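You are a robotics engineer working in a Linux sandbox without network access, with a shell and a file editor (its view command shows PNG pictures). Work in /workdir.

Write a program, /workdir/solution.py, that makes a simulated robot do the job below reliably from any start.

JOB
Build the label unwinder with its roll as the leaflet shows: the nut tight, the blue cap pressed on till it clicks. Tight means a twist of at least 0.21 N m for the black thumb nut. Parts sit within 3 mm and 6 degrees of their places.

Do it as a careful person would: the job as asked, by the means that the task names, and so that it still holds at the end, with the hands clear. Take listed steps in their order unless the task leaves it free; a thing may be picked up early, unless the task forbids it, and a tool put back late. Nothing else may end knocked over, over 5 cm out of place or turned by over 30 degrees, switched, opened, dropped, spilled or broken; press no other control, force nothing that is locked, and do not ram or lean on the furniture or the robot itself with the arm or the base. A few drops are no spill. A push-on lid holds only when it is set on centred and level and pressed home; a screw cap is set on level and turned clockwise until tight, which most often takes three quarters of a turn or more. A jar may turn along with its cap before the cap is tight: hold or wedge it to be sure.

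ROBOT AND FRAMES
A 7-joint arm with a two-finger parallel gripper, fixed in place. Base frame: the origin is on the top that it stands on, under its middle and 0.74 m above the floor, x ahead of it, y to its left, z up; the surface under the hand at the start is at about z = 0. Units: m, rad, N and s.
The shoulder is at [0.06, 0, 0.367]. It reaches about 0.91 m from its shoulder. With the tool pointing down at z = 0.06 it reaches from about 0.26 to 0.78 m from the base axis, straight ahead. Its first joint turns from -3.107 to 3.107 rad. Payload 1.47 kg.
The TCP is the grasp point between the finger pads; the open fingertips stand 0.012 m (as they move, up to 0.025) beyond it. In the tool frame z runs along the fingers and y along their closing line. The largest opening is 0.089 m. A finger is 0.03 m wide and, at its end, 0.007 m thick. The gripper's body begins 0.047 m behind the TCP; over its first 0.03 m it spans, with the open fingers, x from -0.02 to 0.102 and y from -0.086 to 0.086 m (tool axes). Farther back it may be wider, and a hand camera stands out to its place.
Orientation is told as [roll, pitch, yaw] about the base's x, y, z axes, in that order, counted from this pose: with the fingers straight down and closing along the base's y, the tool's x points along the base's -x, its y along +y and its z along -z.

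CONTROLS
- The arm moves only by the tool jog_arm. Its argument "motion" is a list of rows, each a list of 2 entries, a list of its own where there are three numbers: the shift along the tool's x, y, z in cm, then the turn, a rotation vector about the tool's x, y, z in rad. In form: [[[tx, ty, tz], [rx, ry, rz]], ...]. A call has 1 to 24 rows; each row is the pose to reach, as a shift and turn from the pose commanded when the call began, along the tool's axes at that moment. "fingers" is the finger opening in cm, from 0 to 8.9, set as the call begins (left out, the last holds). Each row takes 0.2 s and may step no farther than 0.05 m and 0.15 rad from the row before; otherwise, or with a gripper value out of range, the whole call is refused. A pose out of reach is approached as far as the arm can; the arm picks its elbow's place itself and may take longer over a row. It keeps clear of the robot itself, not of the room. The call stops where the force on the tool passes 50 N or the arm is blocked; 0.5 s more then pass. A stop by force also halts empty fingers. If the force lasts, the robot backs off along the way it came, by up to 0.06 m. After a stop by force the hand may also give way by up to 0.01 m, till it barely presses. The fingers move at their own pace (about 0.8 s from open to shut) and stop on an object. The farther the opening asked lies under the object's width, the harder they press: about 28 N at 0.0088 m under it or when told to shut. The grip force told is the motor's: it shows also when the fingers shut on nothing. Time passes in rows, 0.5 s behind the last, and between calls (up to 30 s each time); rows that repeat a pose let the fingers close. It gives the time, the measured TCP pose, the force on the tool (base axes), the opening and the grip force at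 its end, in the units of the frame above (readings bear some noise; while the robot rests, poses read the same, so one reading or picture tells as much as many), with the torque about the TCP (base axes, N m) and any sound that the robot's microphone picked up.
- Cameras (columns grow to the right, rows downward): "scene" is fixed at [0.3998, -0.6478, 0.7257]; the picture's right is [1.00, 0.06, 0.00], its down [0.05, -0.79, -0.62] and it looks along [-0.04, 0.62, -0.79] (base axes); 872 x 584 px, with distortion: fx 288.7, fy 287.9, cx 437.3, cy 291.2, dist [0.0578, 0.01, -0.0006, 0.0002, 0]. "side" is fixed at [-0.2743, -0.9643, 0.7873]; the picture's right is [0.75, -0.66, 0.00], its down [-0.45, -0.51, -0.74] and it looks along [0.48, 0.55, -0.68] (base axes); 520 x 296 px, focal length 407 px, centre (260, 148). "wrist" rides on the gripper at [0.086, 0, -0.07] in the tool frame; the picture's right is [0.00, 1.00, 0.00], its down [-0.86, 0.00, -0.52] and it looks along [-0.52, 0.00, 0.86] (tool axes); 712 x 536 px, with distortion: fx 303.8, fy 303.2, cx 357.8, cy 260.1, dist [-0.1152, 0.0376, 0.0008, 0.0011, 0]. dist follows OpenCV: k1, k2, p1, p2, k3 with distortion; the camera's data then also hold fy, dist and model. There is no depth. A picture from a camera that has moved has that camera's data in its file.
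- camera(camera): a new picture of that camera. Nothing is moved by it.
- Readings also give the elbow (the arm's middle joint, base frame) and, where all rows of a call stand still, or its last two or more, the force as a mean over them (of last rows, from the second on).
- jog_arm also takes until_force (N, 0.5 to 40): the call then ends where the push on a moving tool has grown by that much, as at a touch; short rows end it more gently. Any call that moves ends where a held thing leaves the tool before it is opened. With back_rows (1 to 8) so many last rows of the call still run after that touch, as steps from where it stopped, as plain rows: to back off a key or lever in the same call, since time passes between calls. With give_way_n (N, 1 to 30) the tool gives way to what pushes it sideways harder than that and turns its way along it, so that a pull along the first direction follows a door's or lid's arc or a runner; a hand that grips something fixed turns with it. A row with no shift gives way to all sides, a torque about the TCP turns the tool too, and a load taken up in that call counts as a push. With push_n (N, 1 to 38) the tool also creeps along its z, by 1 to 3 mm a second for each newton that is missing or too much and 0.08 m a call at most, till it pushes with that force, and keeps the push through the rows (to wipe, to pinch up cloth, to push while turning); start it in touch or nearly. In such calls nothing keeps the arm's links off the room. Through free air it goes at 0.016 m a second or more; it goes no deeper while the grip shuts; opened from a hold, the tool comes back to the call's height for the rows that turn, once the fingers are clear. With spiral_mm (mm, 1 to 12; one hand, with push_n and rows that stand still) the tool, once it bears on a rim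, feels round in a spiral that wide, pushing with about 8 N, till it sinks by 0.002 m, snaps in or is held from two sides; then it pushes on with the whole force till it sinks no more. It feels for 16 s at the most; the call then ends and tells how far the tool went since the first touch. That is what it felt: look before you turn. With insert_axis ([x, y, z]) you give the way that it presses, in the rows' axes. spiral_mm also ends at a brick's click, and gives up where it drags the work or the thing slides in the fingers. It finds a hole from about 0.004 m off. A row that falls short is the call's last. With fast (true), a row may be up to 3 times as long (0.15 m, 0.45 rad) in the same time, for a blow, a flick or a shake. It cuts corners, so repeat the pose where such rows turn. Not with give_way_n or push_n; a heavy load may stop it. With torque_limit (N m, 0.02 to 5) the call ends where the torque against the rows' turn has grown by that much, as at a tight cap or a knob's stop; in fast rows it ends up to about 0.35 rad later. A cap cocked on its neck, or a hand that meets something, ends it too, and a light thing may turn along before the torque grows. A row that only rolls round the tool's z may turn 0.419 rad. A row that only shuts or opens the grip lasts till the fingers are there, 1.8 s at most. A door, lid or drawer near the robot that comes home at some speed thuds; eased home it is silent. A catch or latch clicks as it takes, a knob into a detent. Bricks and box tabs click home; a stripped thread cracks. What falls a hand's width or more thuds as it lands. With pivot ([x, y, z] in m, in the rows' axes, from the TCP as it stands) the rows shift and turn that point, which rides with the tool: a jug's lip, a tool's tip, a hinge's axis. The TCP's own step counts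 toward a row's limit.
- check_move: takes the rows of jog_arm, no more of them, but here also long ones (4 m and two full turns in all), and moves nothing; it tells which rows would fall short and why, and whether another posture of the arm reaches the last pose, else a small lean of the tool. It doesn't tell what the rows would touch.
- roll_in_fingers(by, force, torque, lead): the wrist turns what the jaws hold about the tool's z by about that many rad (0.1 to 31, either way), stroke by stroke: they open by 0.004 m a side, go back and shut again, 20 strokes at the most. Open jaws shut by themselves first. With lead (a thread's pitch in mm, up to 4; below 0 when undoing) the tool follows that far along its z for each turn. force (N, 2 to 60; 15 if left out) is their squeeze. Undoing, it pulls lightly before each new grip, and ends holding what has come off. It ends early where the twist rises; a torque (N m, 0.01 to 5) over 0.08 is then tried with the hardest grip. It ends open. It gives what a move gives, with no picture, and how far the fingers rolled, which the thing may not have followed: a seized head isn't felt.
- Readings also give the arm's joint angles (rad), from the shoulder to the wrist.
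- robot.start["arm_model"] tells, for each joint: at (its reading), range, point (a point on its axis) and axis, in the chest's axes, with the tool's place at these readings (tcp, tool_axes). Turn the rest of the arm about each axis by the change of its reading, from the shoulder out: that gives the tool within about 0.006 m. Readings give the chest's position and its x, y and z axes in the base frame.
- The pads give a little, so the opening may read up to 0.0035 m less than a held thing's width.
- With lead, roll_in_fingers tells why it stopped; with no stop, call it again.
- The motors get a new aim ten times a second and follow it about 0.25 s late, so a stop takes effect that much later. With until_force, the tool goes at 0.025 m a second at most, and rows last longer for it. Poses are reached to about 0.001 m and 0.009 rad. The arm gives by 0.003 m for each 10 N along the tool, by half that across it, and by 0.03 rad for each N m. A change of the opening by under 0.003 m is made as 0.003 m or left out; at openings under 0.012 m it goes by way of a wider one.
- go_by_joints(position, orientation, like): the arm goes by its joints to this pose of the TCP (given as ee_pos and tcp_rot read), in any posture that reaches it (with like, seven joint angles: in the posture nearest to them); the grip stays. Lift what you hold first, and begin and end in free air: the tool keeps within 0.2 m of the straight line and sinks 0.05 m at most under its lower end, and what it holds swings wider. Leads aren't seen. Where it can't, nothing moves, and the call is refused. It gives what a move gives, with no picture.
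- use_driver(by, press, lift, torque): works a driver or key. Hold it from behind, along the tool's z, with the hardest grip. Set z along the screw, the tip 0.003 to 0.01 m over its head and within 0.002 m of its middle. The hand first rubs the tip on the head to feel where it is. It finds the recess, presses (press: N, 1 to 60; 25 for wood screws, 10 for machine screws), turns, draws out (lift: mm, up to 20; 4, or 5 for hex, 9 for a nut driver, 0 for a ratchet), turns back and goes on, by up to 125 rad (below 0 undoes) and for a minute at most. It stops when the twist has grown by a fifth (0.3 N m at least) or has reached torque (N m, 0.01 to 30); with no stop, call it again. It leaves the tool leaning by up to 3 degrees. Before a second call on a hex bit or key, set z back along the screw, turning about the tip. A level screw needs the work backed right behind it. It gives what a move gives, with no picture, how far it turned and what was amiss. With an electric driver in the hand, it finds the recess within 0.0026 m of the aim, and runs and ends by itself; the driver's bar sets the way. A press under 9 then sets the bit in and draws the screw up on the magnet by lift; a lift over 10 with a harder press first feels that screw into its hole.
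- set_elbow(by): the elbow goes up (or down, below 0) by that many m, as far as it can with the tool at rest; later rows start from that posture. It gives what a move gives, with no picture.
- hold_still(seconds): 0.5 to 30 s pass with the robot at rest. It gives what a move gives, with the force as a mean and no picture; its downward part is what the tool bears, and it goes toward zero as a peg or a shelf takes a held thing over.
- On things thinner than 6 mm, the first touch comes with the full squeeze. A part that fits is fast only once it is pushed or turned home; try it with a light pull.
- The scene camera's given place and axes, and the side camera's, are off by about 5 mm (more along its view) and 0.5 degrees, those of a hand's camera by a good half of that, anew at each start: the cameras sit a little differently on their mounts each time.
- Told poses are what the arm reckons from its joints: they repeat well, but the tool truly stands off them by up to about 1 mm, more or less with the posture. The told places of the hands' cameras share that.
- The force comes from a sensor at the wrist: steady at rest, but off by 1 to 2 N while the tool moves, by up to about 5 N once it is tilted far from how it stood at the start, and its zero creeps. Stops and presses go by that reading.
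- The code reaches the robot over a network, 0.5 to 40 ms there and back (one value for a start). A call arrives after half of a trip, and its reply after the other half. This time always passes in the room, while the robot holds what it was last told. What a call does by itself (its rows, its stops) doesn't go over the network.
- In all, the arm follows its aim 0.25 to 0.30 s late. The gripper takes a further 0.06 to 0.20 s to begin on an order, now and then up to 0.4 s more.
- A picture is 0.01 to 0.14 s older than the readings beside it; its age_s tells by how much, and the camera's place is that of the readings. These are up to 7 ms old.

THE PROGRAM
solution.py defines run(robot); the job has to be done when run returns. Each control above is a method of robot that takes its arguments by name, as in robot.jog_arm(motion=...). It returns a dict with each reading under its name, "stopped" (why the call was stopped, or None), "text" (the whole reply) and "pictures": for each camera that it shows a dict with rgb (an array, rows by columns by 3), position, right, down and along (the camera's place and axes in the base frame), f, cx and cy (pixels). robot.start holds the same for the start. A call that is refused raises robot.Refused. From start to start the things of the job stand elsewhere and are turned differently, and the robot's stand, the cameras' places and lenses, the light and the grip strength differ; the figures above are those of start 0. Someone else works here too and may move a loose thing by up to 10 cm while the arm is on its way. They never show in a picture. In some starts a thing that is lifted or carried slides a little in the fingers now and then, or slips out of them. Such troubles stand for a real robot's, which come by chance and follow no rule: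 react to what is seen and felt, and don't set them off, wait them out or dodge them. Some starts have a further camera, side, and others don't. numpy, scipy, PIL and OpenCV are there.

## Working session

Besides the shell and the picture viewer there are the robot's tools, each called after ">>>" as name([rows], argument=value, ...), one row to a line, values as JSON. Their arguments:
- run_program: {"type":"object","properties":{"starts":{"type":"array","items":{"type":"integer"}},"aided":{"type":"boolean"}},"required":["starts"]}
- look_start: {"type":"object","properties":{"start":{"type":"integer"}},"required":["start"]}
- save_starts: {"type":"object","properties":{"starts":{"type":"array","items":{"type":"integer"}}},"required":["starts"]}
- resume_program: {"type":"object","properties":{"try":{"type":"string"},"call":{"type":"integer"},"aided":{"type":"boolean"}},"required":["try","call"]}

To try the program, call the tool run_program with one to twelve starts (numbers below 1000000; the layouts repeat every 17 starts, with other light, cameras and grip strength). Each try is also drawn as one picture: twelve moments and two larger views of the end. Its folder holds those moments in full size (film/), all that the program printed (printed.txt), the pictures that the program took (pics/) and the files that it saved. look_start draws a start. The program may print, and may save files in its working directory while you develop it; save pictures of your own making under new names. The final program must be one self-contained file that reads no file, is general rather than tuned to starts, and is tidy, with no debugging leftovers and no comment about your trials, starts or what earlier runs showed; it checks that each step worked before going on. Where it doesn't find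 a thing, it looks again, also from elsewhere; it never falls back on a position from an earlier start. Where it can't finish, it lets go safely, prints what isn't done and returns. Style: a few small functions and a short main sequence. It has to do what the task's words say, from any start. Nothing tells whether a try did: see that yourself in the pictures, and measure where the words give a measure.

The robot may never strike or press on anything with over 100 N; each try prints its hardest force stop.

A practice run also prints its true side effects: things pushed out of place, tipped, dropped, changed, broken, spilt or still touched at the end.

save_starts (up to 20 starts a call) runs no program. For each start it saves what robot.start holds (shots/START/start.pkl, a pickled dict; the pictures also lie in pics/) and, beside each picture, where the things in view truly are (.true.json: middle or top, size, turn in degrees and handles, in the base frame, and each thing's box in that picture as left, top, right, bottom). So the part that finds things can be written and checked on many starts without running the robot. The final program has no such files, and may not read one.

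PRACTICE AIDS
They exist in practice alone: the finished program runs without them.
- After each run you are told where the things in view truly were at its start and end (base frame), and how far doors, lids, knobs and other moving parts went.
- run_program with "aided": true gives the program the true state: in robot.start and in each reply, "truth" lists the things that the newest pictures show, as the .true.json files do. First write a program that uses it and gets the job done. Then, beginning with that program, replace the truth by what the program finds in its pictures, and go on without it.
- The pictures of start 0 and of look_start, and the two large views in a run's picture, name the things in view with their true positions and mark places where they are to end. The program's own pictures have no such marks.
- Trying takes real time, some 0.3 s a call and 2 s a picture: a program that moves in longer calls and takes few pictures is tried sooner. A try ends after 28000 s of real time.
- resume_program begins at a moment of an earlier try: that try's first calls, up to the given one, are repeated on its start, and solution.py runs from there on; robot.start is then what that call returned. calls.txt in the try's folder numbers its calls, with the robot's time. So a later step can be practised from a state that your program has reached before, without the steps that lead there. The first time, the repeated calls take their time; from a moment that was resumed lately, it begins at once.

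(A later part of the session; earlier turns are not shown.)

```bash
cd /workdir; cat src/c_fit.py src/d_arm.py
```

```text
# ---------------------------------------------------------------- measuring by outlines

def in_sight(shape, points, eye):
    """Which points a stack of cylinders neither hides from eye nor stands behind."""
    rays = (eye - points) / np.linalg.norm(eye - points, axis=1)[:, None]
    return shape_distance(shape, points[:, None] + np.arange(-0.06, 0.1, 0.001)[:, None] * rays[:, None]).min(1) > -0.0002


def silhouette(shape, eye):
    """Points and tangents of the outline that a stack of cylinders shows to eye, in the stack's frame."""
    points, tangents = [], []
    bearing, distance = np.arctan2(eye[1], eye[0]), np.hypot(eye[0], eye[1])
    for radius, low, high in shape:
        for z in (low, high):
            points.append(circle(radius, z, int(24 + 1500 * radius)))
            tangents.append(np.cross(UP, points[-1]) / radius)
        for side in (1, -1) if distance > radius else ():
            angle = bearing + side * np.arccos(radius / distance)
            points.append(radius * np.array([np.cos(angle), np.sin(angle), 0]) + np.arange(low, high, 0.002)[:, None] * UP)
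            tangents.append(np.tile(UP, (len(points[-1]), 1)))
    points, tangents = np.vstack(points), np.vstack(tangents)
    keep = in_sight(shape, points, eye)
    return points[keep], tangents[keep]


def part_outline(part, eye):
    """A part's silhouette, with the hole in whichever end faces the eye."""
    points, tangents = silhouette(part.shape, eye)
    for bore, z, facing in zip(part.bores, (0, part.height), (-eye[2], eye[2] - part.height)):
        if bore and facing > 0.3 * np.hypot(eye[0], eye[1]):
            hole = circle(bore, z, 24)
            points, tangents = np.vstack([points, hole]), np.vstack([tangents, np.cross(UP, hole) / bore])
    return points, tangents


def plate_outline(eye):
    """The plate's rounded top edges; those facing the eye merge with their shadows and are left out."""
    points, tangents = [], []
    for axis, side in product((0, 1), (1, -1)):
        out = side * np.eye(3)[axis]
        if eye @ out < PLATE[axis] / 2:
            tangent = np.cross(UP, out)
            middle = out * (PLATE[axis] / 2 - PLATE_ROUNDING) + UP * (PLATE[2] - PLATE_ROUNDING)
            graze = np.cross(eye - middle, tangent)
            graze *= np.sign(graze @ out) * PLATE_ROUNDING / np.linalg.norm(graze)
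            half = PLATE[1 - axis] / 2 - 0.008
            points.append(middle + graze + np.arange(-half, half, 0.003)[:, None] * tangent)
            tangents.append(np.tile(tangent, (len(points[-1]), 1)))
    return np.vstack(points), np.vstack(tangents)


def base_outline(stacks, eye):
    """The plate's outline and those of the stacks on it, each given as its foot and its shape."""
    pieces = [plate_outline(eye)]
    for foot, shape in stacks:
        points, tangents = silhouette(shape, eye - foot)
        pieces.append((points + foot, tangents))
    points, tangents = map(np.vstack, zip(*pieces))
    keep = np.all([in_sight(shape, points - foot, eye - foot) for foot, shape in stacks], 0)
    return points[keep], tangents[keep]


def find_edges(view, outline, pose, reach, hidden=None):
    """For the outline's points in plain view: the point, the nearest strong edge, its normal and its strength."""
    points, tangents = outline(apply(np.linalg.inv(pose), view.pose[:3, 3]))
    keep = view.shows(apply(pose, points))
    if hidden is not None:
        keep &= ~view.sample(view.hull_mask(hidden, grow=3), view.project(apply(pose, points)))
    points, tangents = points[keep], tangents[keep]
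    if not len(points):
        return points, np.zeros((0, 2)), np.zeros((0, 2)), np.zeros(0)
    pixels = view.project(apply(pose, points))
    along = view.project(apply(pose, points + 1e-4 * tangents)) - pixels
    along /= np.linalg.norm(along, axis=1)[:, None] + 1e-12
    normal = along[:, ::-1] * [-1, 1]
    steps = np.arange(-reach - 1, reach + 1.1, 0.5)
    profile = 0
    for aside in (-1, 0, 1):
        grid = (pixels[:, None] + steps[:, None] * normal[:, None] + aside * along[:, None]).astype(np.float32)
        profile = profile + cv2.remap(view.image, grid[..., 0], grid[..., 1], cv2.INTER_CUBIC, None, cv2.BORDER_REPLICATE) / 3
    change = profile[:, 2:] - profile[:, :-2]
    wood = np.exp(np.linalg.solve(FEATURES, view.wood))
    shade = (change @ wood)[..., None] * wood / (wood @ wood)       # the share that a shadow on the bench could cause
    slope, steps = np.linalg.norm(change - 0.65 * shade, axis=2), steps[1:-1]
    peak = 1 + np.argmax((slope * np.exp(-0.5 * (steps / reach) ** 2))[:, 1:-1], 1)
    before, at, after = (slope[np.arange(len(peak)), peak + k] for k in (-1, 0, 1))
    offset = steps[peak] + 0.5 * np.clip(0.5 * (before - after) / np.minimum(before - 2 * at + after, -1e-6), -1, 1)
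    return points, pixels + offset[:, None] * normal, normal, at


def fit_outline(views, outline, guess, spread, reach=6, hidden=None, axes=np.eye(3), calibrate=False):
    """The pose that lays an outline on the pictures' edges, and the share of the outline that fits there.

    spread tells how far the pose may differ from the guess: shifts along and turns about the three axes.
    With calibrate, the hand camera's mount is fitted along with it.
    """
    scale = np.r_[spread, MOUNT_SPREAD] if calibrate else np.array(spread, float)
    free = np.flatnonzero(scale)

    def pose_of(values):
        full = np.zeros(len(scale))
        full[free] = values * scale[free]
        if calibrate:
            views[0].mount[:] = full[6:]
        return make_pose(guess[:3, 3] + axes @ full[:3], turn(axes @ full[3:6]) @ guess[:3, :3])

    def misfit(values, edges):
        pose = pose_of(values)
        return np.concatenate([((view.project(apply(pose, points)) - pixels) * normal).sum(1)
                               for view, (points, pixels, normal, _) in zip(views, edges)])

    values = np.r_[np.zeros(6), views[0].mount / MOUNT_SPREAD][free]
    for span in (reach, reach, (reach + 2) / 2, 2, 2):
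        edges = [find_edges(view, outline, pose_of(values), span, hidden) for view in views]
        strong = np.concatenate([strength >= EDGE for *_, strength in edges])
        errors = misfit(values, edges)
        slopes = np.transpose([(misfit(values + step, edges) - errors) / 0.01 for step in 0.01 * np.eye(len(values))])
        change = np.zeros(len(values))
        for tolerance in (span, span / 2, span / 4, span / 4):
            weights = strong / (1 + ((errors + slopes @ change) / tolerance) ** 2) * 150 * len(views) / max(len(errors), 25)
            change = -np.linalg.solve(slopes.T * weights @ slopes + np.eye(len(values)), slopes.T * weights @ errors + values)
        values = values + change
    fitting = strong & (np.abs(misfit(values, edges)) < 1)
    return pose_of(values), float(fitting.sum() / max(len(fitting), 25))


# ---------------------------------------------------------------- the arm

STILL = [[0, 0, 0], [0, 0, 0]]
STRAIGHT_ELBOW = 0.72   # the angle where the arm is too stretched to work well
STRAIGHT_WRIST = 0.35   # the angle below which a leaning hand makes the wrist wind up
CRAMPED = 0.2           # the wrist's distance from the first joint where it would meet the robot's body
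CAREFUL_HEIGHT = 0.125  # below it the fingers are among the things on the bench
TRAVEL_HEIGHT = 0.2
CLEAR_HEIGHT = 0.3
WIDEST = 0.089


class Kinematics:
    """The arm's joints, kept in the postures where the upper arm is not twisted."""

    def __init__(self, start):
        model = start["arm_model"]
        chest = make_pose(start["chest position"], np.transpose(start["chest axes"]))
        self.points, self.axes = apply(chest, model["point"]), np.array(model["axis"]) @ chest[:3, :3].T
        self.angles, self.limits = np.array(model["at"]), np.array(model["range"])
        self.tool = chest @ make_pose(model["tcp"], Rotation.from_matrix(np.transpose(model["tool_axes"])).as_matrix())
        self.column = self.points[0, :2]

    def polar(self, position):
        """Distance and bearing from the first joint's axis."""
        x, y = position[:2] - self.column
        return np.hypot(x, y), np.arctan2(y, x)

    def forward(self, joints):
        moved, points, axes = np.eye(4), [], []
        for point, axis, spin in zip(self.points, self.axes, turn(self.axes * (joints - self.angles)[:, None])):
            points.append(apply(moved, point))
            axes.append(moved[:3, :3] @ axis)
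            moved = moved @ make_pose(point - spin @ point, spin)
        return moved @ self.tool, np.array(points), np.array(axes)

    def solve(self, pose):
        """Joint angles that reach a pose with some room to spare, or None."""
        distance, bearing = self.polar(wrist_of(pose))
        if distance < CRAMPED:
            return None
        joints = np.array([bearing, 0.3, 0, 1.3, 0, 1.5, np.pi + bearing - yaw_of(pose)])
        for _ in range(25):
            tool, points, axes = self.forward(joints)
            error = np.r_[pose[:3, 3] - tool[:3, 3], 0.3 * turn_between(tool, pose)]
            if np.linalg.norm(error) < 2e-4:
                joints[6] = wrap(joints[6])
                inside = np.all((joints > self.limits[:, 0] + 0.04) & (joints < self.limits[:, 1] - 0.04))
                bent = joints[3] > STRAIGHT_ELBOW and (joints[5] > STRAIGHT_WRIST or pose[2, 2] < -0.99)
                return joints if inside and bent else None
            jacobian = np.c_[np.cross(axes, tool[:3, 3] - points), 0.3 * axes].T * [1, 1, 0, 1, 1, 1, 1]
            step = jacobian.T @ np.linalg.solve(jacobian @ jacobian.T + 1e-5 * np.eye(6), error)
            joints = joints + step / max(1, np.abs(step).max() / 0.5)
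        return None


class Arm(Kinematics):
    """Moves the robot and keeps its latest readings."""

    def __init__(self, robot):
        super().__init__(robot.start)
        self.robot, self.state = robot, robot.start
        first = View(robot.start["pictures"]["wrist"])
        self.seat, self.mount, self.wood = np.linalg.inv(self.pose) @ first.told, np.zeros(6), first.wood
        self.aim = self.pose        # the commanded pose, from which rows count
        self.held = None            # the pose of the held part in the tool frame
        self.least_width = 0        # a narrower opening means that the fingers have lost it

    @property
    def pose(self):
        return make_pose(self.state["ee_pos"], Rotation.from_euler("xyz", self.state["tcp_rot"]).as_matrix() @ TOOL_DOWN)

    @property
    def height(self):
        return self.state["ee_pos"][2]

    @property
    def width(self):
        return self.state["width"]

    def call(self, control, aim=None, **arguments):
        """Works a control that ends at aim (by default, where the hand is) and notices a lost part."""
        try:
            self.state = getattr(self.robot, control)(**arguments)
        except self.robot.Refused as why:
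            raise Refusal(f"the robot refused ({why})") from why
        aim = self.aim if aim is None else aim
        self.aim = aim if not self.state["stopped"] and self.is_at(aim, 0.0015) else self.pose
        if self.width < self.least_width or "held thing left" in str(self.state["stopped"]):
            self.held, self.least_width = None, 0
            raise Trouble("the fingers hold nothing")
        return self.state

    def is_at(self, pose, within):
        return apart(self.pose, pose) < within

    def look(self):
        picture = self.robot.camera(camera="wrist")["pictures"]["wrist"]
        return View(picture, self.pose, self.width, self.seat, self.mount, self.wood)

    def look_from_afar(self):
        return View(self.robot.camera(camera="scene")["pictures"]["scene"])

    def open(self, opening):
        self.held, self.least_width = None, 0
        if abs(opening - self.width) > 0.002:
            self.call("jog_arm", motion=[STILL] * 3, fingers=100 * min(opening, WIDEST))

    def grip(self, width, squeeze):
        self.least_width = max(width - 0.75 * squeeze, 0.002)
        self.call("jog_arm", motion=[STILL] * 4, fingers=100 * max(width - squeeze, 0))

    def glide(self, goal, step=0.025, **options):
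        """Goes straight to a pose; tells whether nothing stopped it."""
        for _ in range(6):
            relative = np.linalg.inv(self.aim) @ goal
            shift, spin = relative[:3, 3], Rotation.from_matrix(relative[:3, :3]).as_rotvec()
            count = int(max(np.linalg.norm(shift) / step, np.linalg.norm(spin) / 0.1)) + 1
            shares = np.arange(1, min(count, 24) + 1) / count
            rows = [[(100 * share * shift).tolist(), (share * spin).tolist()] for share in shares]
            end = self.aim @ make_pose(shares[-1] * shift, turn(shares[-1] * spin))
            if self.call("jog_arm", end, motion=rows, **options)["stopped"]:
                return False
            if count <= 24 and self.is_at(goal, 0.004):
                return True
        return False

    def move(self, goal, **options):
        if not self.is_at(goal, 0.0015) and not self.glide(goal, **options):
            raise Trouble(f"the hand did not get where it should ({'stopped' if self.state['stopped'] else 'out of reach'})")

    def hop(self, goal):
        """Goes to a pose by the joints, or straight if they find no way."""
        joints = self.solve(goal)
        if joints is None:
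            raise Trouble("a pose is out of reach")
        angles = Rotation.from_matrix(goal[:3, :3] @ TOOL_DOWN).as_euler("xyz")
        try:
            self.call("go_by_joints", goal, position=goal[:3, 3].tolist(), orientation=angles.tolist(), like=joints.tolist())
        except Refusal:
            self.move(goal)
        if self.state["stopped"]:
            raise Trouble("the arm was stopped on its way")

    def rise(self):
        if self.height < TRAVEL_HEIGHT - 0.01:
            self.move(raised(self.aim, TRAVEL_HEIGHT))

    def lower(self, goal):
        """Comes down to a pose; near it and among the things on the bench it goes slowly and stops at a touch."""
        self.move(raised(goal, min(self.height, max(CAREFUL_HEIGHT, goal[2, 3] + 0.02))))
        self.move(goal, step=0.005, until_force=8)

    def travel(self, goal):
        """Rises, goes over everything on the bench in short hops, and comes down to a pose."""
        self.rise()
        above = raised(goal, max(TRAVEL_HEIGHT, goal[2, 3]))
        if not self.is_at(above, 0.03):
            self.move(self.roomy(self.aim))
            self.hop_along(self.aim, self.roomy(above))
        self.move(above)
        if goal[2, 3] < above[2, 3]:
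            self.lower(goal)

    def hop_along(self, start, end):
        first, last = (np.r_[pose[:3, 3], self.twist_of(pose), lean_of(pose)] for pose in (start, end))
        change = last - first
        count = int(max(np.linalg.norm(change[:3]) / 0.22, abs(change[3]) / 2.8, abs(change[4]) / 0.36)) + 1
        for share in np.arange(1, count) / count:
            *position, twist, lean = first + share * change
            between = self.roomy(self.twisted(np.array(position), np.clip(twist, -2.5, 2.5), lean))
            if self.solve(between) is not None:
                self.hop(between)
        self.hop(end)

    def roomy(self, pose):
        """The nearest pose with the same axes from which the hand can swing round."""
        return shifted(pose, self.within_reach(wrist_of(pose)) - wrist_of(pose))

    def twist_of(self, pose):
        """How far the camera is turned away from pointing outwards; about the last joint's angle."""
        return wrap(np.pi + self.polar(pose[:3, 3])[1] - yaw_of(pose))

    def twisted(self, position, twist, lean=0.0):
        return tool_pose(position, np.pi + self.polar(position)[1] - twist, lean)

    def within_reach(self, position):
        """The nearest place where the hand can turn freely."""
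        distance, bearing = self.polar(position)
        distance = np.clip(distance, 0.28, 0.66)
        return np.r_[self.column + distance * np.array([np.cos(bearing), np.sin(bearing)]), position[2]]
```

```bash
cd /workdir; cat src/e_bench.py
```

```text
# ---------------------------------------------------------------- what stands where

PLATE_BOX = PLATE * [[-0.5, -0.5, 0], [0.5, 0.5, 1]]
PEDESTAL = np.array([[-0.13, -0.135, 0.068], [0.14, 0.225, 0.1]])
HAND_BOXES = ([[-0.022, -0.062, -0.08], [0.022, 0.062, -0.047]],
              [[-0.04, -0.062, -0.16], [0.04, 0.062, -0.08]],
              [[0.06, -0.025, -0.11], [0.105, 0.025, -0.047]],
              [[-0.07, -0.03, -0.16], [-0.04, 0.03, -0.1]],
              [[-0.045, -0.045, -0.26], [0.045, 0.045, -0.16]])
VOXEL = 0.01


@lru_cache
def hand_points(opening):
    return np.vstack([box_points(box, 0.008) for box in finger_boxes(opening)[:4]]
                     + [box_points(box, 0.022) for box in (*finger_boxes(opening)[4:], *HAND_BOXES)])


def hand_distance(points, opening):
    """How far points in the tool frame are from the hand."""
    return np.min([box_distance(points, np.min(box, 0), np.max(box, 0)) for box in (*finger_boxes(opening), *HAND_BOXES)], 0)


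def post_shape(post):
    return ((post.radius, PLATE[2], post.top), *([COLLAR] if post is SHORT_POST else []))


class Bench:
    """The poses of the plate and the parts, and a map of everything else."""

    def __init__(self):
        self.plate = None
        self.loose = {}         # part: pose
        self.mounted = {}       # part: height of its foot on its post
        self.blocked = []       # poses of the tool on the way to which the hand met something
        self.free = self.corner = None

    def on_post(self, post, z=0.0):
        return make_pose(apply(self.plate, [post.offset, 0, z]), self.plate[:3, :3])

    def post_points(self):
        """Points along the posts, which are thin enough to slip between the hand's points."""
        return apply(self.plate, [[post.offset, 0, z] for post in POSTS for z in np.arange(post.top, PLATE[2], -0.005)])

    def bodies(self, without=None):
        """Shape and pose of the posts and the parts."""
        return ([(post_shape(post), self.on_post(post)) for post in POSTS]
                + [(part.shape, pose) for part, pose in self.loose.items() if part is not without]
                + [(part.shape, self.on_post(part.post, z)) for part, z in self.mounted.items() if part is not without])

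    def is_threaded(self, part):
        """Whether a loose part is on its post, at any height."""
        return np.linalg.norm((self.loose[part] - self.on_post(part.post))[:2, 3]) < 0.004

    def stacks(self, with_posts=False):
        """Foot and shape, in the plate's frame, of what sits on each post."""
        shapes = {post: list(post_shape(post)[0 if with_posts else 1:]) for post in POSTS}
        for part, z in self.mounted.items():
            shapes[part.post] += [(r, z + low, z + high) for r, low, high in part.shape]
        return [(np.array([post.offset, 0, 0]), shape) for post, shape in shapes.items() if shape]

    def hulls(self):
        """Points that span the plate and each body, the plate first."""
        return [apply(self.plate, box_points(PLATE_BOX, 1))] + [apply(pose, shape_points(shape)) for shape, pose in self.bodies()]

    def distance(self, points, without=None):
        """How far points are from the known things."""
        return np.min([box_distance(apply(np.linalg.inv(self.plate), points), *PLATE_BOX), box_distance(points, *PEDESTAL)]
                      + [shape_distance(shape, apply(np.linalg.inv(pose), points)) for shape, pose in self.bodies(without)], 0)

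    def map_room(self, views):
        """Carves away the space through which wood or a known thing is seen.

        What is left counts as solid up to a bottle's height, and farther in as high as a leaning leaflet.
        """
        self.corner = np.r_[self.plate[:2, 3] - 0.7, 0]
        cells = self.corner + VOXEL * np.stack(np.mgrid[:141, :141, :21], -1)
        solid = np.ones(cells.shape[:3], bool)
        for view in views:
            bare = view.masks["ground"] | view.hull_mask(self.hulls(), grow=5)
            bare = ndimage.binary_opening(ndimage.binary_closing(bare, iterations=2), iterations=4) & view.masks["seen"]
            solid[solid] = ~view.sample(bare, view.project(cells[solid]))
        depth = VOXEL * ndimage.distance_transform_edt(solid[..., 0])
        solid = np.logical_and.accumulate(solid, axis=2) & (cells[..., 2] < 0.07 + 2 * depth[..., None])
        self.free = VOXEL * (ndimage.distance_transform_edt(~solid) - ndimage.distance_transform_edt(solid))

    def room_distance(self, points):
        """How far points are from the things that are only mapped; negative inside them."""
        return ndimage.map_coordinates(self.free, np.moveaxis((points - self.corner) / VOXEL, -1, 0), order=1, mode="nearest")

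    def ground(self, points):
        """The height of the bench, the plate or its stacks under some points."""
        local = apply(np.linalg.inv(self.plate), points) * [1, 1, 0]
        return np.max([PLATE[2] * (box_distance(local, *PLATE_BOX) <= 0)] + [
            high * (np.linalg.norm(local - foot, axis=-1) < r) for foot, shape in self.stacks() for r, _, high in shape], 0)

    def taken(self, floor):
        """The cells of a floor that known things cover."""
        return self.distance(floor.cells + 0.004 * UP) < 0.003

    def in_the_open(self, place):
        """The nearest place, towards the plate, over which the hand has room to turn."""
        places = np.linspace([*place[:2], 0.18], self.plate[:3, 3] + 0.18 * UP, 30)
        return places[np.argmax(np.minimum(self.room_distance(places), 0.19)), :2]


# ---------------------------------------------------------------- choosing poses

TWISTS = np.arange(-2.7, 2.71, 0.3)
LEANS = (0.0, 0.2, -0.2, 0.35, -0.35, 0.5, -0.5, 0.65, -0.65)
LEAN_RANGE = (-1.08, 0.55)      # beyond it the wrist or the camera meets the bench before the fingertips do
GAP = 0.018             # how much wider than a part the fingers open


class Grip(NamedTuple):
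    cost: float
    tool: np.ndarray
    width: float        # of what is between the fingers


def grip_pose(part, lean):
    """The tool's pose in the frame of the part that it holds."""
    axes, reach = tool_pose([0, 0, 0], 0, lean)[:3, :3], fingertip_reach(part.width)
    on_axis = axes @ [np.clip(0.035 * lean, -0.0105, 0.0105), 0, reach]
    return make_pose([-on_axis[0], 0, part.tips + reach * np.cos(lean) + 0.015 * abs(np.sin(lean))], axes)


def crowding(bench, grip, part):
    """A cost for how near the open hand comes to other things at a grip and on its way there."""
    opening = min(grip.width + GAP, WIDEST)
    way = [raised(grip.tool, grip.tool[2, 3] + up) for up in (0, 0.025, 0.06)]
    points = np.vstack([apply(tool, hand_points(opening)) for tool in way])
    posts = np.vstack([apply(np.linalg.inv(tool), bench.post_points()) for tool in way])
    known = min(bench.distance(points, part).min(), hand_distance(posts, opening).min() - SPINDLE.radius)
    room = bench.room_distance(points).min()
    if known < 0.0015 or min(points[:, 2].min(), bench.distance(points).min()) < 0.001:
        return np.inf
    return (max(0, 1 - known / 0.014) ** 2 + 0.5 * max(0, 1 - room / 0.03) ** 2 + 200 * max(0, -room)
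            + 2 * sum(apart(grip.tool, tool) < 0.025 for tool in bench.blocked))


def best_grip(arm, bench, part, grips):
    """The cheapest of some grips, counting the room around it and the arm's ease."""
    least, best = np.inf, None
    for grip in sorted(grips, key=lambda g: g.cost):
        if grip.cost >= least:
            break
        cost = grip.cost + crowding(bench, grip, part)
        if cost < least:
            postures = [arm.solve(raised(grip.tool, z)) for z in (grip.tool[2, 3], CAREFUL_HEIGHT, TRAVEL_HEIGHT)]
            if all(joints is not None and abs(joints[6]) < 2.8 for joints in postures):
                cramped = max(0, 0.28 - arm.polar(wrist_of(grip.tool))[0])
                cost += 0.04 * postures[0][6] ** 2 + 0.1 * postures[0][4] ** 2 + 10 * cramped
                least, best = min((least, best), (cost, grip), key=lambda pair: pair[0])
    if best is None:
        raise Trouble("the hand finds no room")
    return best


def around(arm, position):
    """Upright poses at a place, turned to suit each twist of the hand."""
    return [make_pose(position, turn(yaw_of(arm.twisted(position, twist)) * UP)) for twist in TWISTS]


def top_grips(arm, part, place):
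    """Grips on a standing part: upright where they can be, leaning where they must."""
    tip = tipping(place[:3, 2])
    return [Grip(bool(lean) + abs(lean), make_pose(place[:3, 3], tip @ pose[:3, :3]) @ grip_pose(part, lean), part.width)
            for pose in around(arm, place[:3, 3]) for lean in LEANS]


def side_grips(part, place):
    """Grips on a fallen part: best those that let it be turned up far; by its ends it can only be moved."""
    radius, low, high = max(part.shape)
    by_rim = part.width < radius < WIDEST / 2 - 0.003
    across, level = (2 * radius, (low + high) / 2) if by_rim else (part.width, part.height / 2)
    middle, axis = apply(place, level * UP), place[:3, 2]
    floor, grips = apply(place, shape_points(part.shape))[:, 2].min(), []
    yaws = np.arctan2(axis[1], axis[0]) + np.arange(0, 6.2, np.pi / 8 if axis[2] < -0.98 else np.pi / 2)
    for yaw, lean in product(yaws, np.linspace(*LEAN_RANGE, 12)):
        axes = tool_pose(middle, yaw, lean)[:3, :3]
        left = min(abs(upright - np.clip(upright, *LEAN_RANGE)) for upright in uprighting_leans(part, axis @ axes))
        skew = abs(axis @ axes[:, 1])
        cost, width = (2 * left + 2 * skew, across) if skew < 0.6 else (2, part.height)
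        reach = fingertip_reach(width)
        for aside, depth in product((-0.01, -0.005, 0, 0.005, 0.01), (0.003, 0.006, 0.009, 0.012)):
            tool = make_pose(middle - axes @ [aside, 0, reach - depth], axes)
            if apply(tool, [[-0.015, 0, reach], [0.015, 0, reach]])[:, 2].min() > floor + 0.002:
                grips.append(Grip(cost + 0.3 * abs(lean) + 15 * abs(aside) + 40 * (0.012 - depth), tool, width))
    return grips


def uprighting_leans(part, axis):
    """The leans of the hand at which a part would stand, given its axis in the tool frame."""
    return [np.arctan2(-way * axis[0], -way * axis[2]) for way in ((1, -1) if part.reversible else (1,))]


def plan_grip(arm, bench, part):
    place = bench.loose[part]
    grips = top_grips(arm, part, place) if place[2, 2] > 0.2 else []
    return best_grip(arm, bench, part, grips + (side_grips(part, place) if place[2, 2] < 0.9 else []))


def plan_set_down(arm, bench, part):
    """The tool's pose that stands the held part on an empty place, as nearly upright as the hand allows."""
    upright = min(uprighting_leans(part, arm.held[:3, 2]), key=lambda lean: abs(lean - np.mean(LEAN_RANGE)))
    body, places, grips = apply(arm.held, shape_points(part.shape)), free_places(arm, bench, part.radius), []
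    for lean in np.clip(upright, LEAN_RANGE[0] - 0.22, LEAN_RANGE[1] + 0.25) * np.r_[1:0.6:-0.06, 0.3, 0]:
        axes = tool_pose([0, 0, 0], 0, lean)[:3, :3]
        rest = -(body @ axes[2]).min()
        fall = max(0, 0.002 - (hand_points(arm.width) @ axes[2]).min() - rest)
        tool = make_pose([-body.mean(0) @ axes[0], 0, rest + fall], axes)
        grips += [Grip(3 * abs(upright - lean) + 0.7 * fall / part.radius + 0.1 * rank, pose @ tool, arm.width)
                  for rank, place in enumerate(places) for pose in around(arm, place)]
    return best_grip(arm, bench, part, grips).tool


def free_places(arm, bench, radius):
    """Some empty places on the bench that are easy to reach, the best first."""
    places = bench.plate[:3, 3] + box_points([[-0.4, -0.4, 0], [0.4, 0.4, 0]], 0.02)[::2]
    room = np.minimum(bench.distance(places + 0.002 * UP), bench.room_distance(places) - 0.03) - radius
    headroom = bench.room_distance(places + 0.18 * UP)
    reach, way = (np.linalg.norm(places[:, :2] - origin, axis=1) for origin in (arm.column, arm.pose[:2, 3]))
    merit = np.minimum(room, 0.07) + 0.3 * np.minimum(headroom, 0.25) - 0.6 * np.maximum(np.abs(reach - 0.52) - 0.05, 0) - 0.04 * way
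    chosen = []
    for _ in range(6):
        chosen.append(places[merit.argmax()])
        merit[np.linalg.norm(places - chosen[-1], axis=1) < 0.05] = -np.inf
    return chosen


def post_strain(arm, plate, post):
    """How far a post stands outside the ring in which the upright hand works well."""
    return abs(arm.polar(apply(plate, [post.offset, 0, 0]))[0] - 0.47) - 0.23


def strain(arm, plate):
    return max(post_strain(arm, plate, post) for post in POSTS)


def plan_drag(arm, bench):
    """A short, clear shift that brings the base into easy reach."""
    rim = box_points(PLATE_BOX * [1, 1, 0], 0.02)

    def cost(shift):
        if strain(arm, shifted(bench.plate, shift)) > -0.035:
            return np.inf
        swept = np.vstack([apply(shifted(bench.plate, share * shift), rim) for share in (0.5, 1)])
        room = min([bench.room_distance(swept).min()] + [np.linalg.norm(swept - pose[:3, 3], axis=1).min() - part.radius
                                                         for part, pose in bench.loose.items()])
        return np.linalg.norm(shift) + 3 * max(0, 0.05 - room)

    shift = min(np.vstack([circle(length, 0, 24) for length in np.arange(0.04, 0.25, 0.015)]), key=cost)
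    if cost(shift) == np.inf:
        raise Trouble("the unwinder base cannot be brought into reach")
    return shift
```

```bash
cd /workdir; cat src/f_job.py
```

```text
# ---------------------------------------------------------------- looking

ON_BENCH = (0.01, 0.01, 0, 0, 0, 0.05)
FALLEN = (0.01, 0.01, 0.001, 0, 0, 0.05)
LEVEL = (0.005, 0.005, 0, 0, 0, 0.3)
ANYHOW = (0.005, 0.005, 0.005, 0.3, 0.3, 0.3)


def look_around(arm, middle, twists, aside=0.0):
    views = []
    for twist in twists if arm.twist_of(arm.pose) > 0 else twists[::-1]:
        position = middle + aside * arm.twisted(middle, twist)[:3, 1]
        arm.travel(arm.twisted(arm.within_reach(position), twist))
        views.append(arm.look())
    return views


def look_towards(arm, middle, place):
    """Views from three poses round a middle, each facing a place."""
    twists, views = (2, 0, -2), []
    for twist in twists if arm.twist_of(arm.pose) > 0 else twists[::-1]:
        position = arm.within_reach(middle + 0.06 * arm.twisted(middle, twist)[:3, 0])
        facing = tool_pose(position, np.arctan2(place[1] - position[1], place[0] - position[0]))
        arm.travel(arm.twisted(position, np.clip(arm.twist_of(facing), -2.6, 2.6)))
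        views.append(arm.look())
    return views


def first_guess(arm):
    """Where to look for the plate: where the fixed camera shows it, or else under the hand."""
    score, plate = spot_plate(Floor([View(arm.robot.start["pictures"]["scene"])], arm.column, 0.95))
    return plate if score > 0.5 else arm.pose


def find_plate(arm, plate):
    """The plate's pose, up to half a turn, and views from high over it; it is sought all round if a guess is wrong."""
    refuted = []
    for _ in range(6):
        middle = plate[:2, 3]
        views = look_around(arm, np.r_[middle, CLEAR_HEIGHT], (2.4, 0.8, -0.8, -2.4), 0.08)
        _, rough = spot_plate(Floor(views, middle, 0.3))
        plate, fit = fit_outline(views, plate_outline, rough, ON_BENCH, 10, calibrate=True)
        if fit < 0.55:
            arm.mount[:] = 0
            refuted.append(rough[:3, 3])
            _, plate = spot_plate(Floor([*views, arm.look_from_afar()], arm.column, 0.95), refuted)
        elif np.linalg.norm(plate[:2, 3] - middle) < 0.06:
            return plate, views
    raise Trouble("the unwinder base is nowhere to be seen")


def survey(arm, bench):
    """Looks all round from above the plate; measures it and the camera's seat, finds the parts and maps the rest."""
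    plate, views = find_plate(arm, bench.plate)
    views += look_around(arm, np.r_[plate[:2, 3], TRAVEL_HEIGHT], (1.8, 0, -1.8))
    plate, _ = fit_outline(views, plate_outline, plate, ON_BENCH, 6, calibrate=True)
    posts = partial(base_outline, bench.stacks(with_posts=True))
    bench.plate = max((plate, plate @ tilted([0, 0, 0], np.pi, 0)),
                      key=lambda pose: fit_outline(views, posts, pose, (0.0005, 0.0005, 0, 0, 0, 0), 2)[1])
    if arm.held is None:
        bench.loose, floor = {}, Floor(views, plate[:2, 3], 0.62)
        for part in sorted((part for part in PARTS if part not in bench.mounted), key=lambda p: -p.radius):
            find_standing(floor, bench, part)
    bench.map_room(views)


def find_standing(floor, bench, part):
    """Notes a part at the likeliest place where its outline fits, if there is one."""
    taken, refuted = bench.taken(floor), []
    for _ in range(5):
        _, place = spot_standing(floor, part, taken, refuted)
        pose, fit = fit_part(floor.views, part, make_pose(place), ON_BENCH, 4)
        if fit > 0.52:
            bench.loose[part] = pose
            return
        refuted.append(place)


def measure_plate(view, bench, hidden=None):
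    """Follows small shifts of the base; tells whether it is still about where it was."""
    plate, fit = fit_outline([view], partial(base_outline, bench.stacks()), bench.plate, (0.002, 0.002, 0, 0, 0, 0.005), 5, hidden)
    if fit > 0.5:
        bench.plate = plate
    return fit > 0.5


def colour_share(views, part, pose, scale=0.8, shifts=np.zeros(3)):
    """How much of a part, scaled about its middle, has its colour in the pictures; one value for each shift."""
    points = apply(pose, scale * shape_points(part.shape) + (1 - scale) / 2 * part.height * UP) + shifts[..., None, :]
    shown = np.array([view.shows(points) for view in views])
    found = shown & [view.sample(part.colour, view.project(points)) for view in views]
    return found.sum((0, -1)) / np.maximum(shown.sum((0, -1)), 8)


def fit_part(views, part, guess, spread, reach):
    pose, fit = fit_outline(views, partial(part_outline, part), guess, spread, reach)
    return pose, fit if colour_share(views, part, pose) > 0.3 else 0


def best_fit(views, part, guesses, spread, *reaches):
    return max((fit_part(views, part, guess, spread, reach) for guess in guesses for reach in reaches),
               key=lambda found: found[1])


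def measure_part(view, bench, part):
    """Measures a loose part anew; one that stands may have been moved, one that lies may point the other way."""
    guesses = [bench.loose.pop(part)]
    upright = guesses[0][2, 2]
    if np.allclose(guesses[0][2], [0, 0, 1, 0]):
        floor = Floor([view], guesses[0][:2, 3], 0.16)
        guesses.append(make_pose(spot_standing(floor, part, bench.taken(floor))[1]))
    place, fit = best_fit([view], part, guesses, ON_BENCH if upright > 0.99 else FALLEN, 8, 3)
    if abs(upright) < 0.1 and not part.reversible:
        other, other_fit = best_fit([view], part, [end_for_end(place, part)], FALLEN, 8, 3)
        if other_fit > fit + 0.04:
            place, fit = other, other_fit
    if fit < 0.5:
        raise Trouble("it is not where it was seen")
    bench.loose[part] = place


def measure_in_hand(arm, view, part):
    """Follows the held part where it has slid or swung in the fingers."""
    pad, best, held = apply(view.tool, (fingertip_reach(arm.width) - 0.008) * UP), 0.4, view.tool @ arm.held
    for swing, slide in product((0, 0.2, -0.2, 0.45, -0.45), (0, -0.004, -0.008, -0.012, 0.005, 0.01)):
        spin = turn(swing * view.tool[:3, 1])
        guess = make_pose(pad - spin @ pad + slide * UP, spin) @ held
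        pose, fit = fit_outline([view], partial(part_outline, part), guess, (0.0007, 0.0004, 0.002, 0, 0.01 + abs(swing), 0),
                                4, axes=view.tool[:3, :3])
        if fit > best + 0.1 + 0.1 * bool(swing):
            best, arm.held = fit, np.linalg.inv(view.tool) @ pose
        if best > 0.8:
            break


def find_on_post(views, bench, part):
    """A part's pose on its post, or None if it is not seen there."""
    fits = []
    for z in np.arange(part.seat, part.post.top + 0.004, 0.005):
        pose, fit = fit_part(views, part, bench.on_post(part.post, z), (0.0007, 0.0007, 0.002, 0, 0, 0), 3)
        fits.append((fit, pose[2, 3]))
        if fit > 0.75:
            break
    fit, z = max(fits)
    return bench.on_post(part.post, z) if fit > 0.5 else None


# ---------------------------------------------------------------- searching for a lost part

def look_closely(arm, bench, part, place):
    """Views of a place from three sides, in which the base counts as ground."""
    views = look_towards(arm, np.r_[bench.in_the_open(place), TRAVEL_HEIGHT], place)
    for view in views:
        plate = view.hull_mask(bench.hulls()[:1], grow=1)
        if plate.any():
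            view.masks[part.colour] &= ~plate | (np.abs(np.log((view.image + 4) / (np.median(view.image[plate], 0) + 4))).max(2) > 0.3)
        view.masks["ground"] |= view.hull_mask(bench.hulls(), grow=3) & ~view.masks[part.colour]
    return views


def spot_anyhow(views, bench, part, middle, half, refuted=()):
    """Score and rough place of a part that stands or lies on the bench or on the base."""
    floor = Floor(views, middle, half, bench.ground)
    taken = bench.taken(floor)
    return max((spot(floor, part, taken, refuted) for spot in (spot_standing, spot_lying)), key=lambda found: found[0])


def resting(pose, part, height):
    return shifted(pose, (height - apply(pose, shape_points(part.shape))[:, 2].min()) * UP)


def centred(views, part, guess):
    """A guess slid to where it best covers the part's colour, and how well it does."""
    shifts = part.radius * box_points([[-0.6, -0.6, 0], [0.6, 0.6, 0]], 0.16)[::2]
    cover = colour_share(views, part, guess, 0.85, shifts) - 0.5 * colour_share(views, part, guess, 1.3, shifts)
    return shifted(guess, shifts[cover.argmax()]), cover.max()


def measure_anyhow(views, bench, part, near):
    """The pose of a part that lies in any way near a place, and how well it fits there."""
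    _, place = spot_anyhow(views, bench, part, near, 0.04 + part.radius)
    guesses = [resting(tilted(place, heading, tilt) @ make_pose(-part.height / 2 * UP), part, place[2])
               for tilt in np.pi / 6 * np.arange(4 if part.reversible else 7)
               for heading in np.linspace(0, 2 * np.pi, 1 + int(15 * np.sin(tilt)), endpoint=False)]
    level = best_fit(views, part, [guess for guess in guesses if abs(guess[2, 2] - round(guess[2, 2])) < 0.01], LEVEL, 6)
    ranked = sorted((centred(views, part, guess) for guess in guesses), key=lambda found: -found[1])
    rough, _ = best_fit(views, part, [guess for guess, _ in ranked[:16]], ANYHOW, 8)
    aslant = best_fit(views, part, [rough], ANYHOW, 8, 3)
    pose, fit = aslant if aslant[1] > level[1] + 0.1 else level
    if part.reversible and pose[2, 2] < 0:
        pose = end_for_end(pose, part)
    if pose[2, 2] > 0.99:
        pose = make_pose(pose[:3, 3])
    points = apply(pose, shape_points(part.shape))
    gap = np.minimum(points[:, 2], bench.distance(points)).min()
    return shifted(pose, -gap * UP), fit if abs(gap) < 0.006 else 0


def search(arm, bench, part):
    """A lost part's pose: it is looked for near the hand, on its post, and then all over the bench."""
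    arm.open(WIDEST)
    here, refuted, doubtful = arm.pose[:3, 3], [], []
    tour = bench.plate[:3, 3] + np.vstack([np.zeros(3), circle(0.3, 0, 5)])
    for middle in [here, *sorted(tour, key=lambda place: np.linalg.norm(place - here))]:
        views = look_closely(arm, bench, part, middle)
        pose = find_on_post(views, bench, part) if np.linalg.norm((middle - bench.plate[:3, 3])[:2]) < 0.2 else None
        if pose is not None:
            return pose
        for _ in range(3):
            score, place = spot_anyhow(views, bench, part, middle, 0.3, refuted)
            if score < 0.3:
                break
            near = np.linalg.norm((place - middle)[:2]) < 0.08
            pose, fit = measure_anyhow(views if near else look_closely(arm, bench, part, place), bench, part, place)
            if fit > 0.7:
                return pose
            doubtful.append((pose, fit))
            refuted.append(place)
    pose, fit = max(doubtful, key=lambda found: found[1], default=(None, 0))
    if fit < 0.55:
        survey(arm, bench)
        raise Trouble("it is nowhere to be seen")
    return pose


# ---------------------------------------------------------------- handling

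def pick(arm, bench, part):
    """Closes the fingers on a loose part, following it if it is moved meanwhile."""
    for _ in range(4):
        place, grip = bench.loose[part], plan_grip(arm, bench, part)
        arm.travel(raised(grip.tool, TRAVEL_HEIGHT))
        arm.open(grip.width + GAP)
        for gap in (0.04, 0):
            measure_part(arm.look(), bench, part)
            tool = bench.loose[part] @ np.linalg.inv(place) @ grip.tool
            if apart(tool, grip.tool) > 0.008:
                break
            approach(arm, bench, tool, gap)
        else:
            return close_on(arm, part, bench.loose.pop(part), grip.width)
    raise Trouble("it does not stay where it is")


def approach(arm, bench, tool, gap):
    """Comes down to a gap over a grip; a grip where the hand meets something is avoided from then on."""
    try:
        arm.lower(raised(tool, min(tool[2, 3] + gap, TRAVEL_HEIGHT)))
    except Trouble:
        bench.blocked.append(tool)
        raise


def close_on(arm, part, place, width):
    arm.grip(width if place[2, 2] > 0.8 else min(width, *(2 * r for r, _, _ in part.shape)), part.squeeze)
    arm.held = np.linalg.inv(arm.pose) @ place
    arm.held[1, 3] -= apply(arm.held, part.height / 2 * UP)[1]


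def lift(arm):
    """Lifts the held part gently; tells whether it came free."""
    return arm.glide(shifted(arm.aim, 0.012 * UP), step=0.006, until_force=7)


def let_go(arm):
    arm.open(arm.width + GAP)
    arm.rise()


def set_down(arm, bench, part):
    """Puts the held part on an empty place; tells its pose if it is sure to stand there."""
    arm.rise()
    measure_in_hand(arm, arm.look(), part)
    tool = plan_set_down(arm, bench, part)
    arm.travel(raised(tool, tool[2, 3] + 0.025))
    arm.glide(shifted(tool, -0.001 * UP), step=0.002, until_force=4)
    place, gently = arm.pose @ arm.held, abs(lean_of(tool)) < 0.7
    let_go(arm)
    return make_pose([*place[:2, 3], 0]) if gently and place[2, 2] > 0.99 else None


def fetch(arm, bench, part):
    """Takes a part so that it stands in line with the fingers; stands it up or moves it nearer first if need be."""
    for _ in range(5):
        pick(arm, bench, part)
        lift(arm)
        if arm.held[2, 2] < -0.995:
            return
        place = set_down(arm, bench, part)
        bench.loose[part] = search(arm, bench, part) if place is None else place
    raise Trouble("it cannot be taken upright")


def over_post(arm, bench, part, heading, gap):
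    """The tool's pose that holds the part upright at a gap over its post, the hand turned to a heading."""
    axis = turn(heading * UP) @ TOOL_DOWN @ arm.held[:3, 2]
    axes = tipping(axis).T @ turn(heading * UP) @ TOOL_DOWN
    return make_pose(bench.on_post(part.post, part.post.top + gap)[:3, 3] - axes @ arm.held[:3, 3], axes)


def aim_at_post(arm, bench, part):
    """Holds the part upright just over its post, after a fresh look at both."""
    for _ in range(3):
        grips = [Grip(0.4 * (pose[:3, 0] @ bench.plate[:3, 0]) ** 2, over_post(arm, bench, part, yaw_of(pose), 0), arm.width)
                 for pose in around(arm, bench.on_post(part.post)[:3, 3])]
        arm.travel(shifted(best_grip(arm, bench, part, grips).tool, 0.022 * UP))
        view = arm.look()
        measure_in_hand(arm, view, part)
        if arm.held[2, 2] > -0.99:
            raise Trouble("it has swung in the fingers")
        if measure_plate(view, bench, [apply(view.tool @ arm.held, shape_points(part.shape))]):
            return arm.move(over_post(arm, bench, part, yaw_of(arm.aim), 0.012))
        survey(arm, bench)
    raise Trouble("the unwinder base is not where it was seen")


def slide_down(arm, part, foot, slack):
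    """Lowers the held part along its post to a height, feeling for the way where it catches."""
    def height():
        return (arm.pose @ arm.held)[2, 3]

    def press(down_to, step, force):
        return height() < down_to + 0.001 or arm.glide(shifted(arm.aim, (down_to - height()) * UP), step, until_force=force)

    entered = max(foot, part.post.top - 0.006)
    if press(entered, 0.0015, 6):
        press(foot, 0.003, 6)
    for spiral in (True, True, False):
        if height() > foot + slack:
            press(foot, 0.0025, 9)
        if height() > foot + slack and spiral:
            arm.call("jog_arm", motion=[STILL] * 3, push_n=5, spiral_mm=2 if height() < entered else 4)
    if height() > foot + slack:
        raise Trouble("it does not go on to its post")


def tighten_nut(arm):
    """Screws the nut down, then measures the twist that it bears."""
    arm.held, arm.least_width = None, 0
    for _ in range(4):
        if "torque asked for" in arm.call("roll_in_fingers", by=12, force=15, torque=0.27, lead=1.25)["text"]:
            break
    rest = arm.state["torque"][2]
    arm.grip(NUT.width, NUT.squeeze)
    twists = [0.0]
    while max(twists) < 1.4 * TIGHT and len(twists) < 17:
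        twists.append(arm.call("jog_arm", arm.aim @ tilted([0, 0, 0], 0.025, 0), motion=[[[0, 0, 0], [0, 0, 0.025]]])["torque"][2] - rest)
    print(f"The nut bears a twist of {max(twists):.2f} N m.")
    if max(twists) < 1.1 * TIGHT:
        raise Trouble("it is not tight")


def press_cap(arm):
    """Sets the cap on its post and presses till the click is heard; failing that, tries it with a light pull."""
    arm.glide(shifted(arm.aim, (CAP.seat + 0.005 - (arm.pose @ arm.held)[2, 3]) * UP), 0.0015, until_force=6)
    start = arm.pose
    for force in (25, 35):
        if "snap" in arm.call("jog_arm", motion=[STILL] * 3, push_n=force, spiral_mm=4)["text"]:
            return print("The cap has clicked.")
        if not arm.is_at(start, 0.016):
            raise Trouble("it has missed its post")
    if lift(arm):
        raise Trouble("it did not click")


def push_home(arm, part):
    if part is CAP:
        press_cap(arm)
    elif part is NUT:
        slide_down(arm, part, part.post.top - 0.0055, 0.003)
        tighten_nut(arm)
    else:
        palm_on_post = part.post.top - 0.042 - arm.held[2, 3]
        slide_down(arm, part, max(part.seat - 0.001, palm_on_post), 0.007)


def is_seated(bench, part):
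    return bench.is_threaded(part) and bench.loose[part][2, 3] < part.seat + 0.003


def put_on(arm, bench, part):
    """One try at bringing a part from wherever it is to its seat."""
    if part not in bench.loose:
        bench.loose[part] = search(arm, bench, part)
    if part not in (NUT, CAP) and is_seated(bench, part):
        return
    if bench.is_threaded(part):
        pick(arm, bench, part)
    else:
        fetch(arm, bench, part)
        aim_at_post(arm, bench, part)
    push_home(arm, part)
    let_go(arm)
    pose = find_on_post([arm.look()], bench, part)
    bench.loose[part] = search(arm, bench, part) if pose is None else pose
    if not is_seated(bench, part):
        raise Trouble("it is not on its seat")


def free_hand(arm, bench, part):
    """Sets down what the hand holds, unless that is fast on its post, and draws back."""
    with suppress(Trouble):
        if arm.held is not None and lift(arm):
            set_down(arm, bench, part)
    with suppress(Trouble):
        if arm.held is not None:
            arm.glide(shifted(arm.aim, -arm.height * UP), step=0.003, until_force=4)
    with suppress(Trouble):
        let_go(arm)


def drag_base(arm, bench, post):
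    """Pulls the base towards easy reach by a bare post, with the fingers closing along the pull."""
    handle = Part("post", "", post_shape(post), (0, 0), 2 * post.radius, max(0.026, post.top - 0.063), post, 0)
    shift = plan_drag(arm, bench)
    grips = [grip._replace(cost=grip.cost + 4 - 4 * (grip.tool[:3, 1] @ shift / np.linalg.norm(shift)) ** 2)
             for grip in top_grips(arm, handle, bench.on_post(post))]
    tool = best_grip(arm, bench, handle, grips).tool
    arm.travel(raised(tool, TRAVEL_HEIGHT))
    arm.open(handle.width + GAP)
    if measure_plate(arm.look(), bench):
        approach(arm, bench, tool, 0)
        arm.grip(handle.width, handle.squeeze)
        arm.glide(shifted(arm.aim, shift), step=0.008)
        bench.plate = shifted(bench.plate, shift)
        let_go(arm)


def bring_base_near(arm, bench):
    """Sees to it that both posts are in easy reach, as long as one of them is bare to pull by."""
    bare = [post for post in POSTS if all(part.post is not post for part in bench.mounted)]
    if bare and strain(arm, bench.plate) > 0:
        drag_base(arm, bench, min(bare, key=lambda post: post_strain(arm, bench.plate, post)))
        survey(arm, bench)
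        if strain(arm, bench.plate) > 0:
            raise Trouble("the unwinder base is out of easy reach")


def mount(arm, bench, part):
    for _ in range(TRIES):
        try:
            bring_base_near(arm, bench)
            put_on(arm, bench, part)
            bench.mounted[part] = bench.loose.pop(part)[2, 3]
            return
        except Trouble as why:
            print(f"Trouble with the {part.name}: {why}.")
            bench.loose.pop(part, None)
            free_hand(arm, bench, part)
    raise Trouble(f"the {part.name} could not be put on")


def run(robot):
    arm, bench = Arm(robot), Bench()
    try:
        bench.plate = first_guess(arm)
        survey(arm, bench)
        for part in PARTS:
            mount(arm, bench, part)
        print("The unwinder is built.")
    except Trouble as why:
        print(f"Stopped: {why}. Not done:", ", ".join(part.name for part in PARTS if part not in bench.mounted))
    with suppress(Trouble):
        arm.open(0.05)
        arm.move(shifted(arm.aim, (CLEAR_HEIGHT - arm.height) * UP))
```

```bash
cd /workdir; ls runs | tail -30; for d in runs/031_*; do echo "== $d"; cat $d/printed.txt | head -20; done | cut -c1-200 | head -120
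```

```text
025_start69
025_start86
026_start63
026_start64
026_start65
026_start66
026_start67
026_start68
026_start70
026_start71
026_start72
026_start73
026_start74
026_start75
030_start202
030_start230
030_start256
030_start72
031_start76
031_start77
031_start78
031_start79
031_start80
031_start81
031_start82
031_start83
031_start84
031_start85
031_start87
031_start88
== runs/031_start76
The nut bears a twist of 0.31 N m.
The cap has clicked.
The unwinder is built.
== runs/031_start77
Trouble with the red brake ring: the fingers hold nothing.
The nut bears a twist of 0.36 N m.
Trouble with the blue end cap: the fingers hold nothing.
The cap has clicked.
The unwinder is built.
== runs/031_start78
Trouble with the green bush: it is not where it was seen.
The nut bears a twist of 0.31 N m.
The cap has clicked.
The unwinder is built.
== runs/031_start79
Trouble with the orange flange: the fingers hold nothing.
Trouble with the orange flange: the fingers hold nothing.
Trouble with the red brake ring: the fingers hold nothing.
The nut bears a twist of 0.30 N m.
The cap has clicked.
The unwinder is built.
== runs/031_start80
Trouble with the grey platter: the fingers hold nothing.
The nut bears a twist of 0.32 N m.
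The cap has clicked.
The unwinder is built.
== runs/031_start81
The nut bears a twist of 0.31 N m.
The cap has clicked.
The unwinder is built.
== runs/031_start82
The nut bears a twist of 0.32 N m.
The cap has clicked.
The unwinder is built.
== runs/031_start83
The nut bears a twist of 0.40 N m.
The cap has clicked.
The unwinder is built.
== runs/031_start84
The nut bears a twist of 0.31 N m.
The cap has clicked.
The unwinder is built.
== runs/031_start85
The nut bears a twist of 0.30 N m.
The cap has clicked.
The unwinder is built.
== runs/031_start87
The nut bears a twist of 0.35 N m.
The cap has clicked.
The unwinder is built.
== runs/031_start88
The nut bears a twist of 0.37 N m.
The cap has clicked.
The unwinder is built.
```

```bash
cd /workdir; awk '{ if (length($0) > 120) print FILENAME": "FNR": "length($0) }' src/*.py; python3 -m pyflakes --version 2>/dev/null; python3 -c "import pycodestyle" 2>&1; grep -il "leant on\|hardest press" runs/031_*/log.txt
```

```text
src/b_vision.py: 30: 122
src/c_fit.py: 8: 122
src/c_fit.py: 21: 123
src/c_fit.py: 82: 126
src/c_fit.py: 122: 124
src/c_fit.py: 123: 126
src/d_arm.py: 73: 121
src/d_arm.py: 132: 125
src/d_arm.py: 141: 125
src/e_bench.py: 23: 125
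src/e_bench.py: 66: 130
src/e_bench.py: 70: 123
src/e_bench.py: 71: 127
src/e_bench.py: 91: 126
src/e_bench.py: 97: 124
src/e_bench.py: 170: 121
src/e_bench.py: 226: 133
src/f_job.py: 83: 131
src/f_job.py: 130: 125
src/f_job.py: 158: 135
src/f_job.py: 187: 121
src/f_job.py: 306: 125
src/f_job.py: 325: 124
src/f_job.py: 349: 138
Traceback (most recent call last):
  File "<string>", line 1, in <module>
    import pycodestyle
ModuleNotFoundError: No module named 'pycodestyle'
```

```bash
cd /workdir; ./lk 031_start78 0 60 | head -70
```

```text
 spot_plate 0.90 [ 295. -328.9 0. ] yaw 104.0 
 spot_plate 0.87 [ 301. -334.9 0. ] yaw 108.0 
 mount [ 1.0109 -0.0269 6.7418] [-0.1777 0.1647 0.0627]
 #17 {m: 3,fingers: 4.1999} p=[0.447,-0.3443,0.2002] r=[0.0,0.006,0.312] w=0.0416 
 #19 {m: 4} p=[0.4468,-0.3447,0.1253] r=[0.0,0.0,0.314] w=0.0416 
 #20 {m: 12,uf: 8} p=[0.446,-0.3444,0.0669] r=[0.0,0.002,0.312] w=0.0416 
Trouble with the green bush: it is not where it was seen.
 #22 {m: 3,fingers: 5.96} p=[0.446,-0.3446,0.0669] r=[0.0,0.0,0.312] w=0.0597 
 #23 {m: 6} p=[0.4464,-0.3445,0.1998] r=[0.0,0.0,0.312] w=0.0597 
 #26 {m: 1} p=[0.2909,-0.3534,0.1999] r=[0.003,-0.004,0.052] w=0.0883 
 measure_anyhow green bush [ 456.2 -271.2 0. ] yaw 0.0 Q=0.96 mid [ 0.4562 -0.2712 0.006 ] 
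 #33 {m: 3,fingers: 4.1999} p=[0.4566,-0.2712,0.2004] r=[-0.004,0.0,0.443] w=0.0424 
 #35 {m: 4} p=[0.456,-0.271,0.1246] r=[-0.002,0.0,0.443] w=0.0424 
 #36 {m: 12,uf: 8} p=[0.4565,-0.2717,0.0672] r=[-0.004,0.0,0.443] w=0.0424 
 #38 {m: 9,uf: 8} p=[0.4563,-0.2715,0.0276] r=[-0.004,0.0,0.443] w=0.0424 
 #39 {m: 4,fingers: 1.4000} p=[0.4562,-0.2715,0.0275] r=[-0.004,0.0,0.443] w=0.0236 
 #40 {m: 2,uf: 7} p=[0.4558,-0.271,0.039] r=[-0.004,0.0,0.443] w=0.0236 
 #41 {m: 7} p=[0.4553,-0.2712,0.2002] r=[-0.004,0.0,0.443] w=0.0236 
 #44 {m: 1} p=[0.2896,-0.2985,0.1795] r=[-0.004,-0.002,-2.859] w=0.0236 
 #45 {m: 5,uf: 8} p=[0.2901,-0.2989,0.1597] r=[-0.004,-0.002,-2.859] w=0.0236 
 #47 {m: 1} p=[0.2896,-0.2989,0.1495] r=[-0.004,-0.002,-2.859] w=0.0236 
 #48 {m: 13,uf: 6} p=[0.29,-0.2988,0.1308] r=[-0.004,-0.002,-2.859] w=0.0236 
 #49 {m: 21,uf: 6} p=[0.2902,-0.2986,0.0678] r=[-0.004,-0.002,-2.859] w=0.0236 
 #50 {m: 3,fingers: 4.16} p=[0.2903,-0.2986,0.0678] r=[-0.004,-0.002,-2.859] w=0.042 
 #51 {m: 6} p=[0.2893,-0.2986,0.1996] r=[-0.002,-0.002,-2.859] w=0.042 
 find_on_post green bush 0.2 
 #56 {m: 4} p=[0.4856,-0.1367,0.1251] r=[0.002,0.0,3.137] w=0.042 
 #57 {m: 11,uf: 8} p=[0.4864,-0.1369,0.0708] r=[0.002,0.002,3.137] w=0.042 
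 #59 {m: 9,uf: 8} p=[0.4859,-0.137,0.0304] r=[0.002,0.0,3.137] w=0.042 
 #60 {m: 4,fingers: 1.4000} p=[0.4859,-0.137,0.0305] r=[0.0,0.002,3.137] w=0.0243 
```

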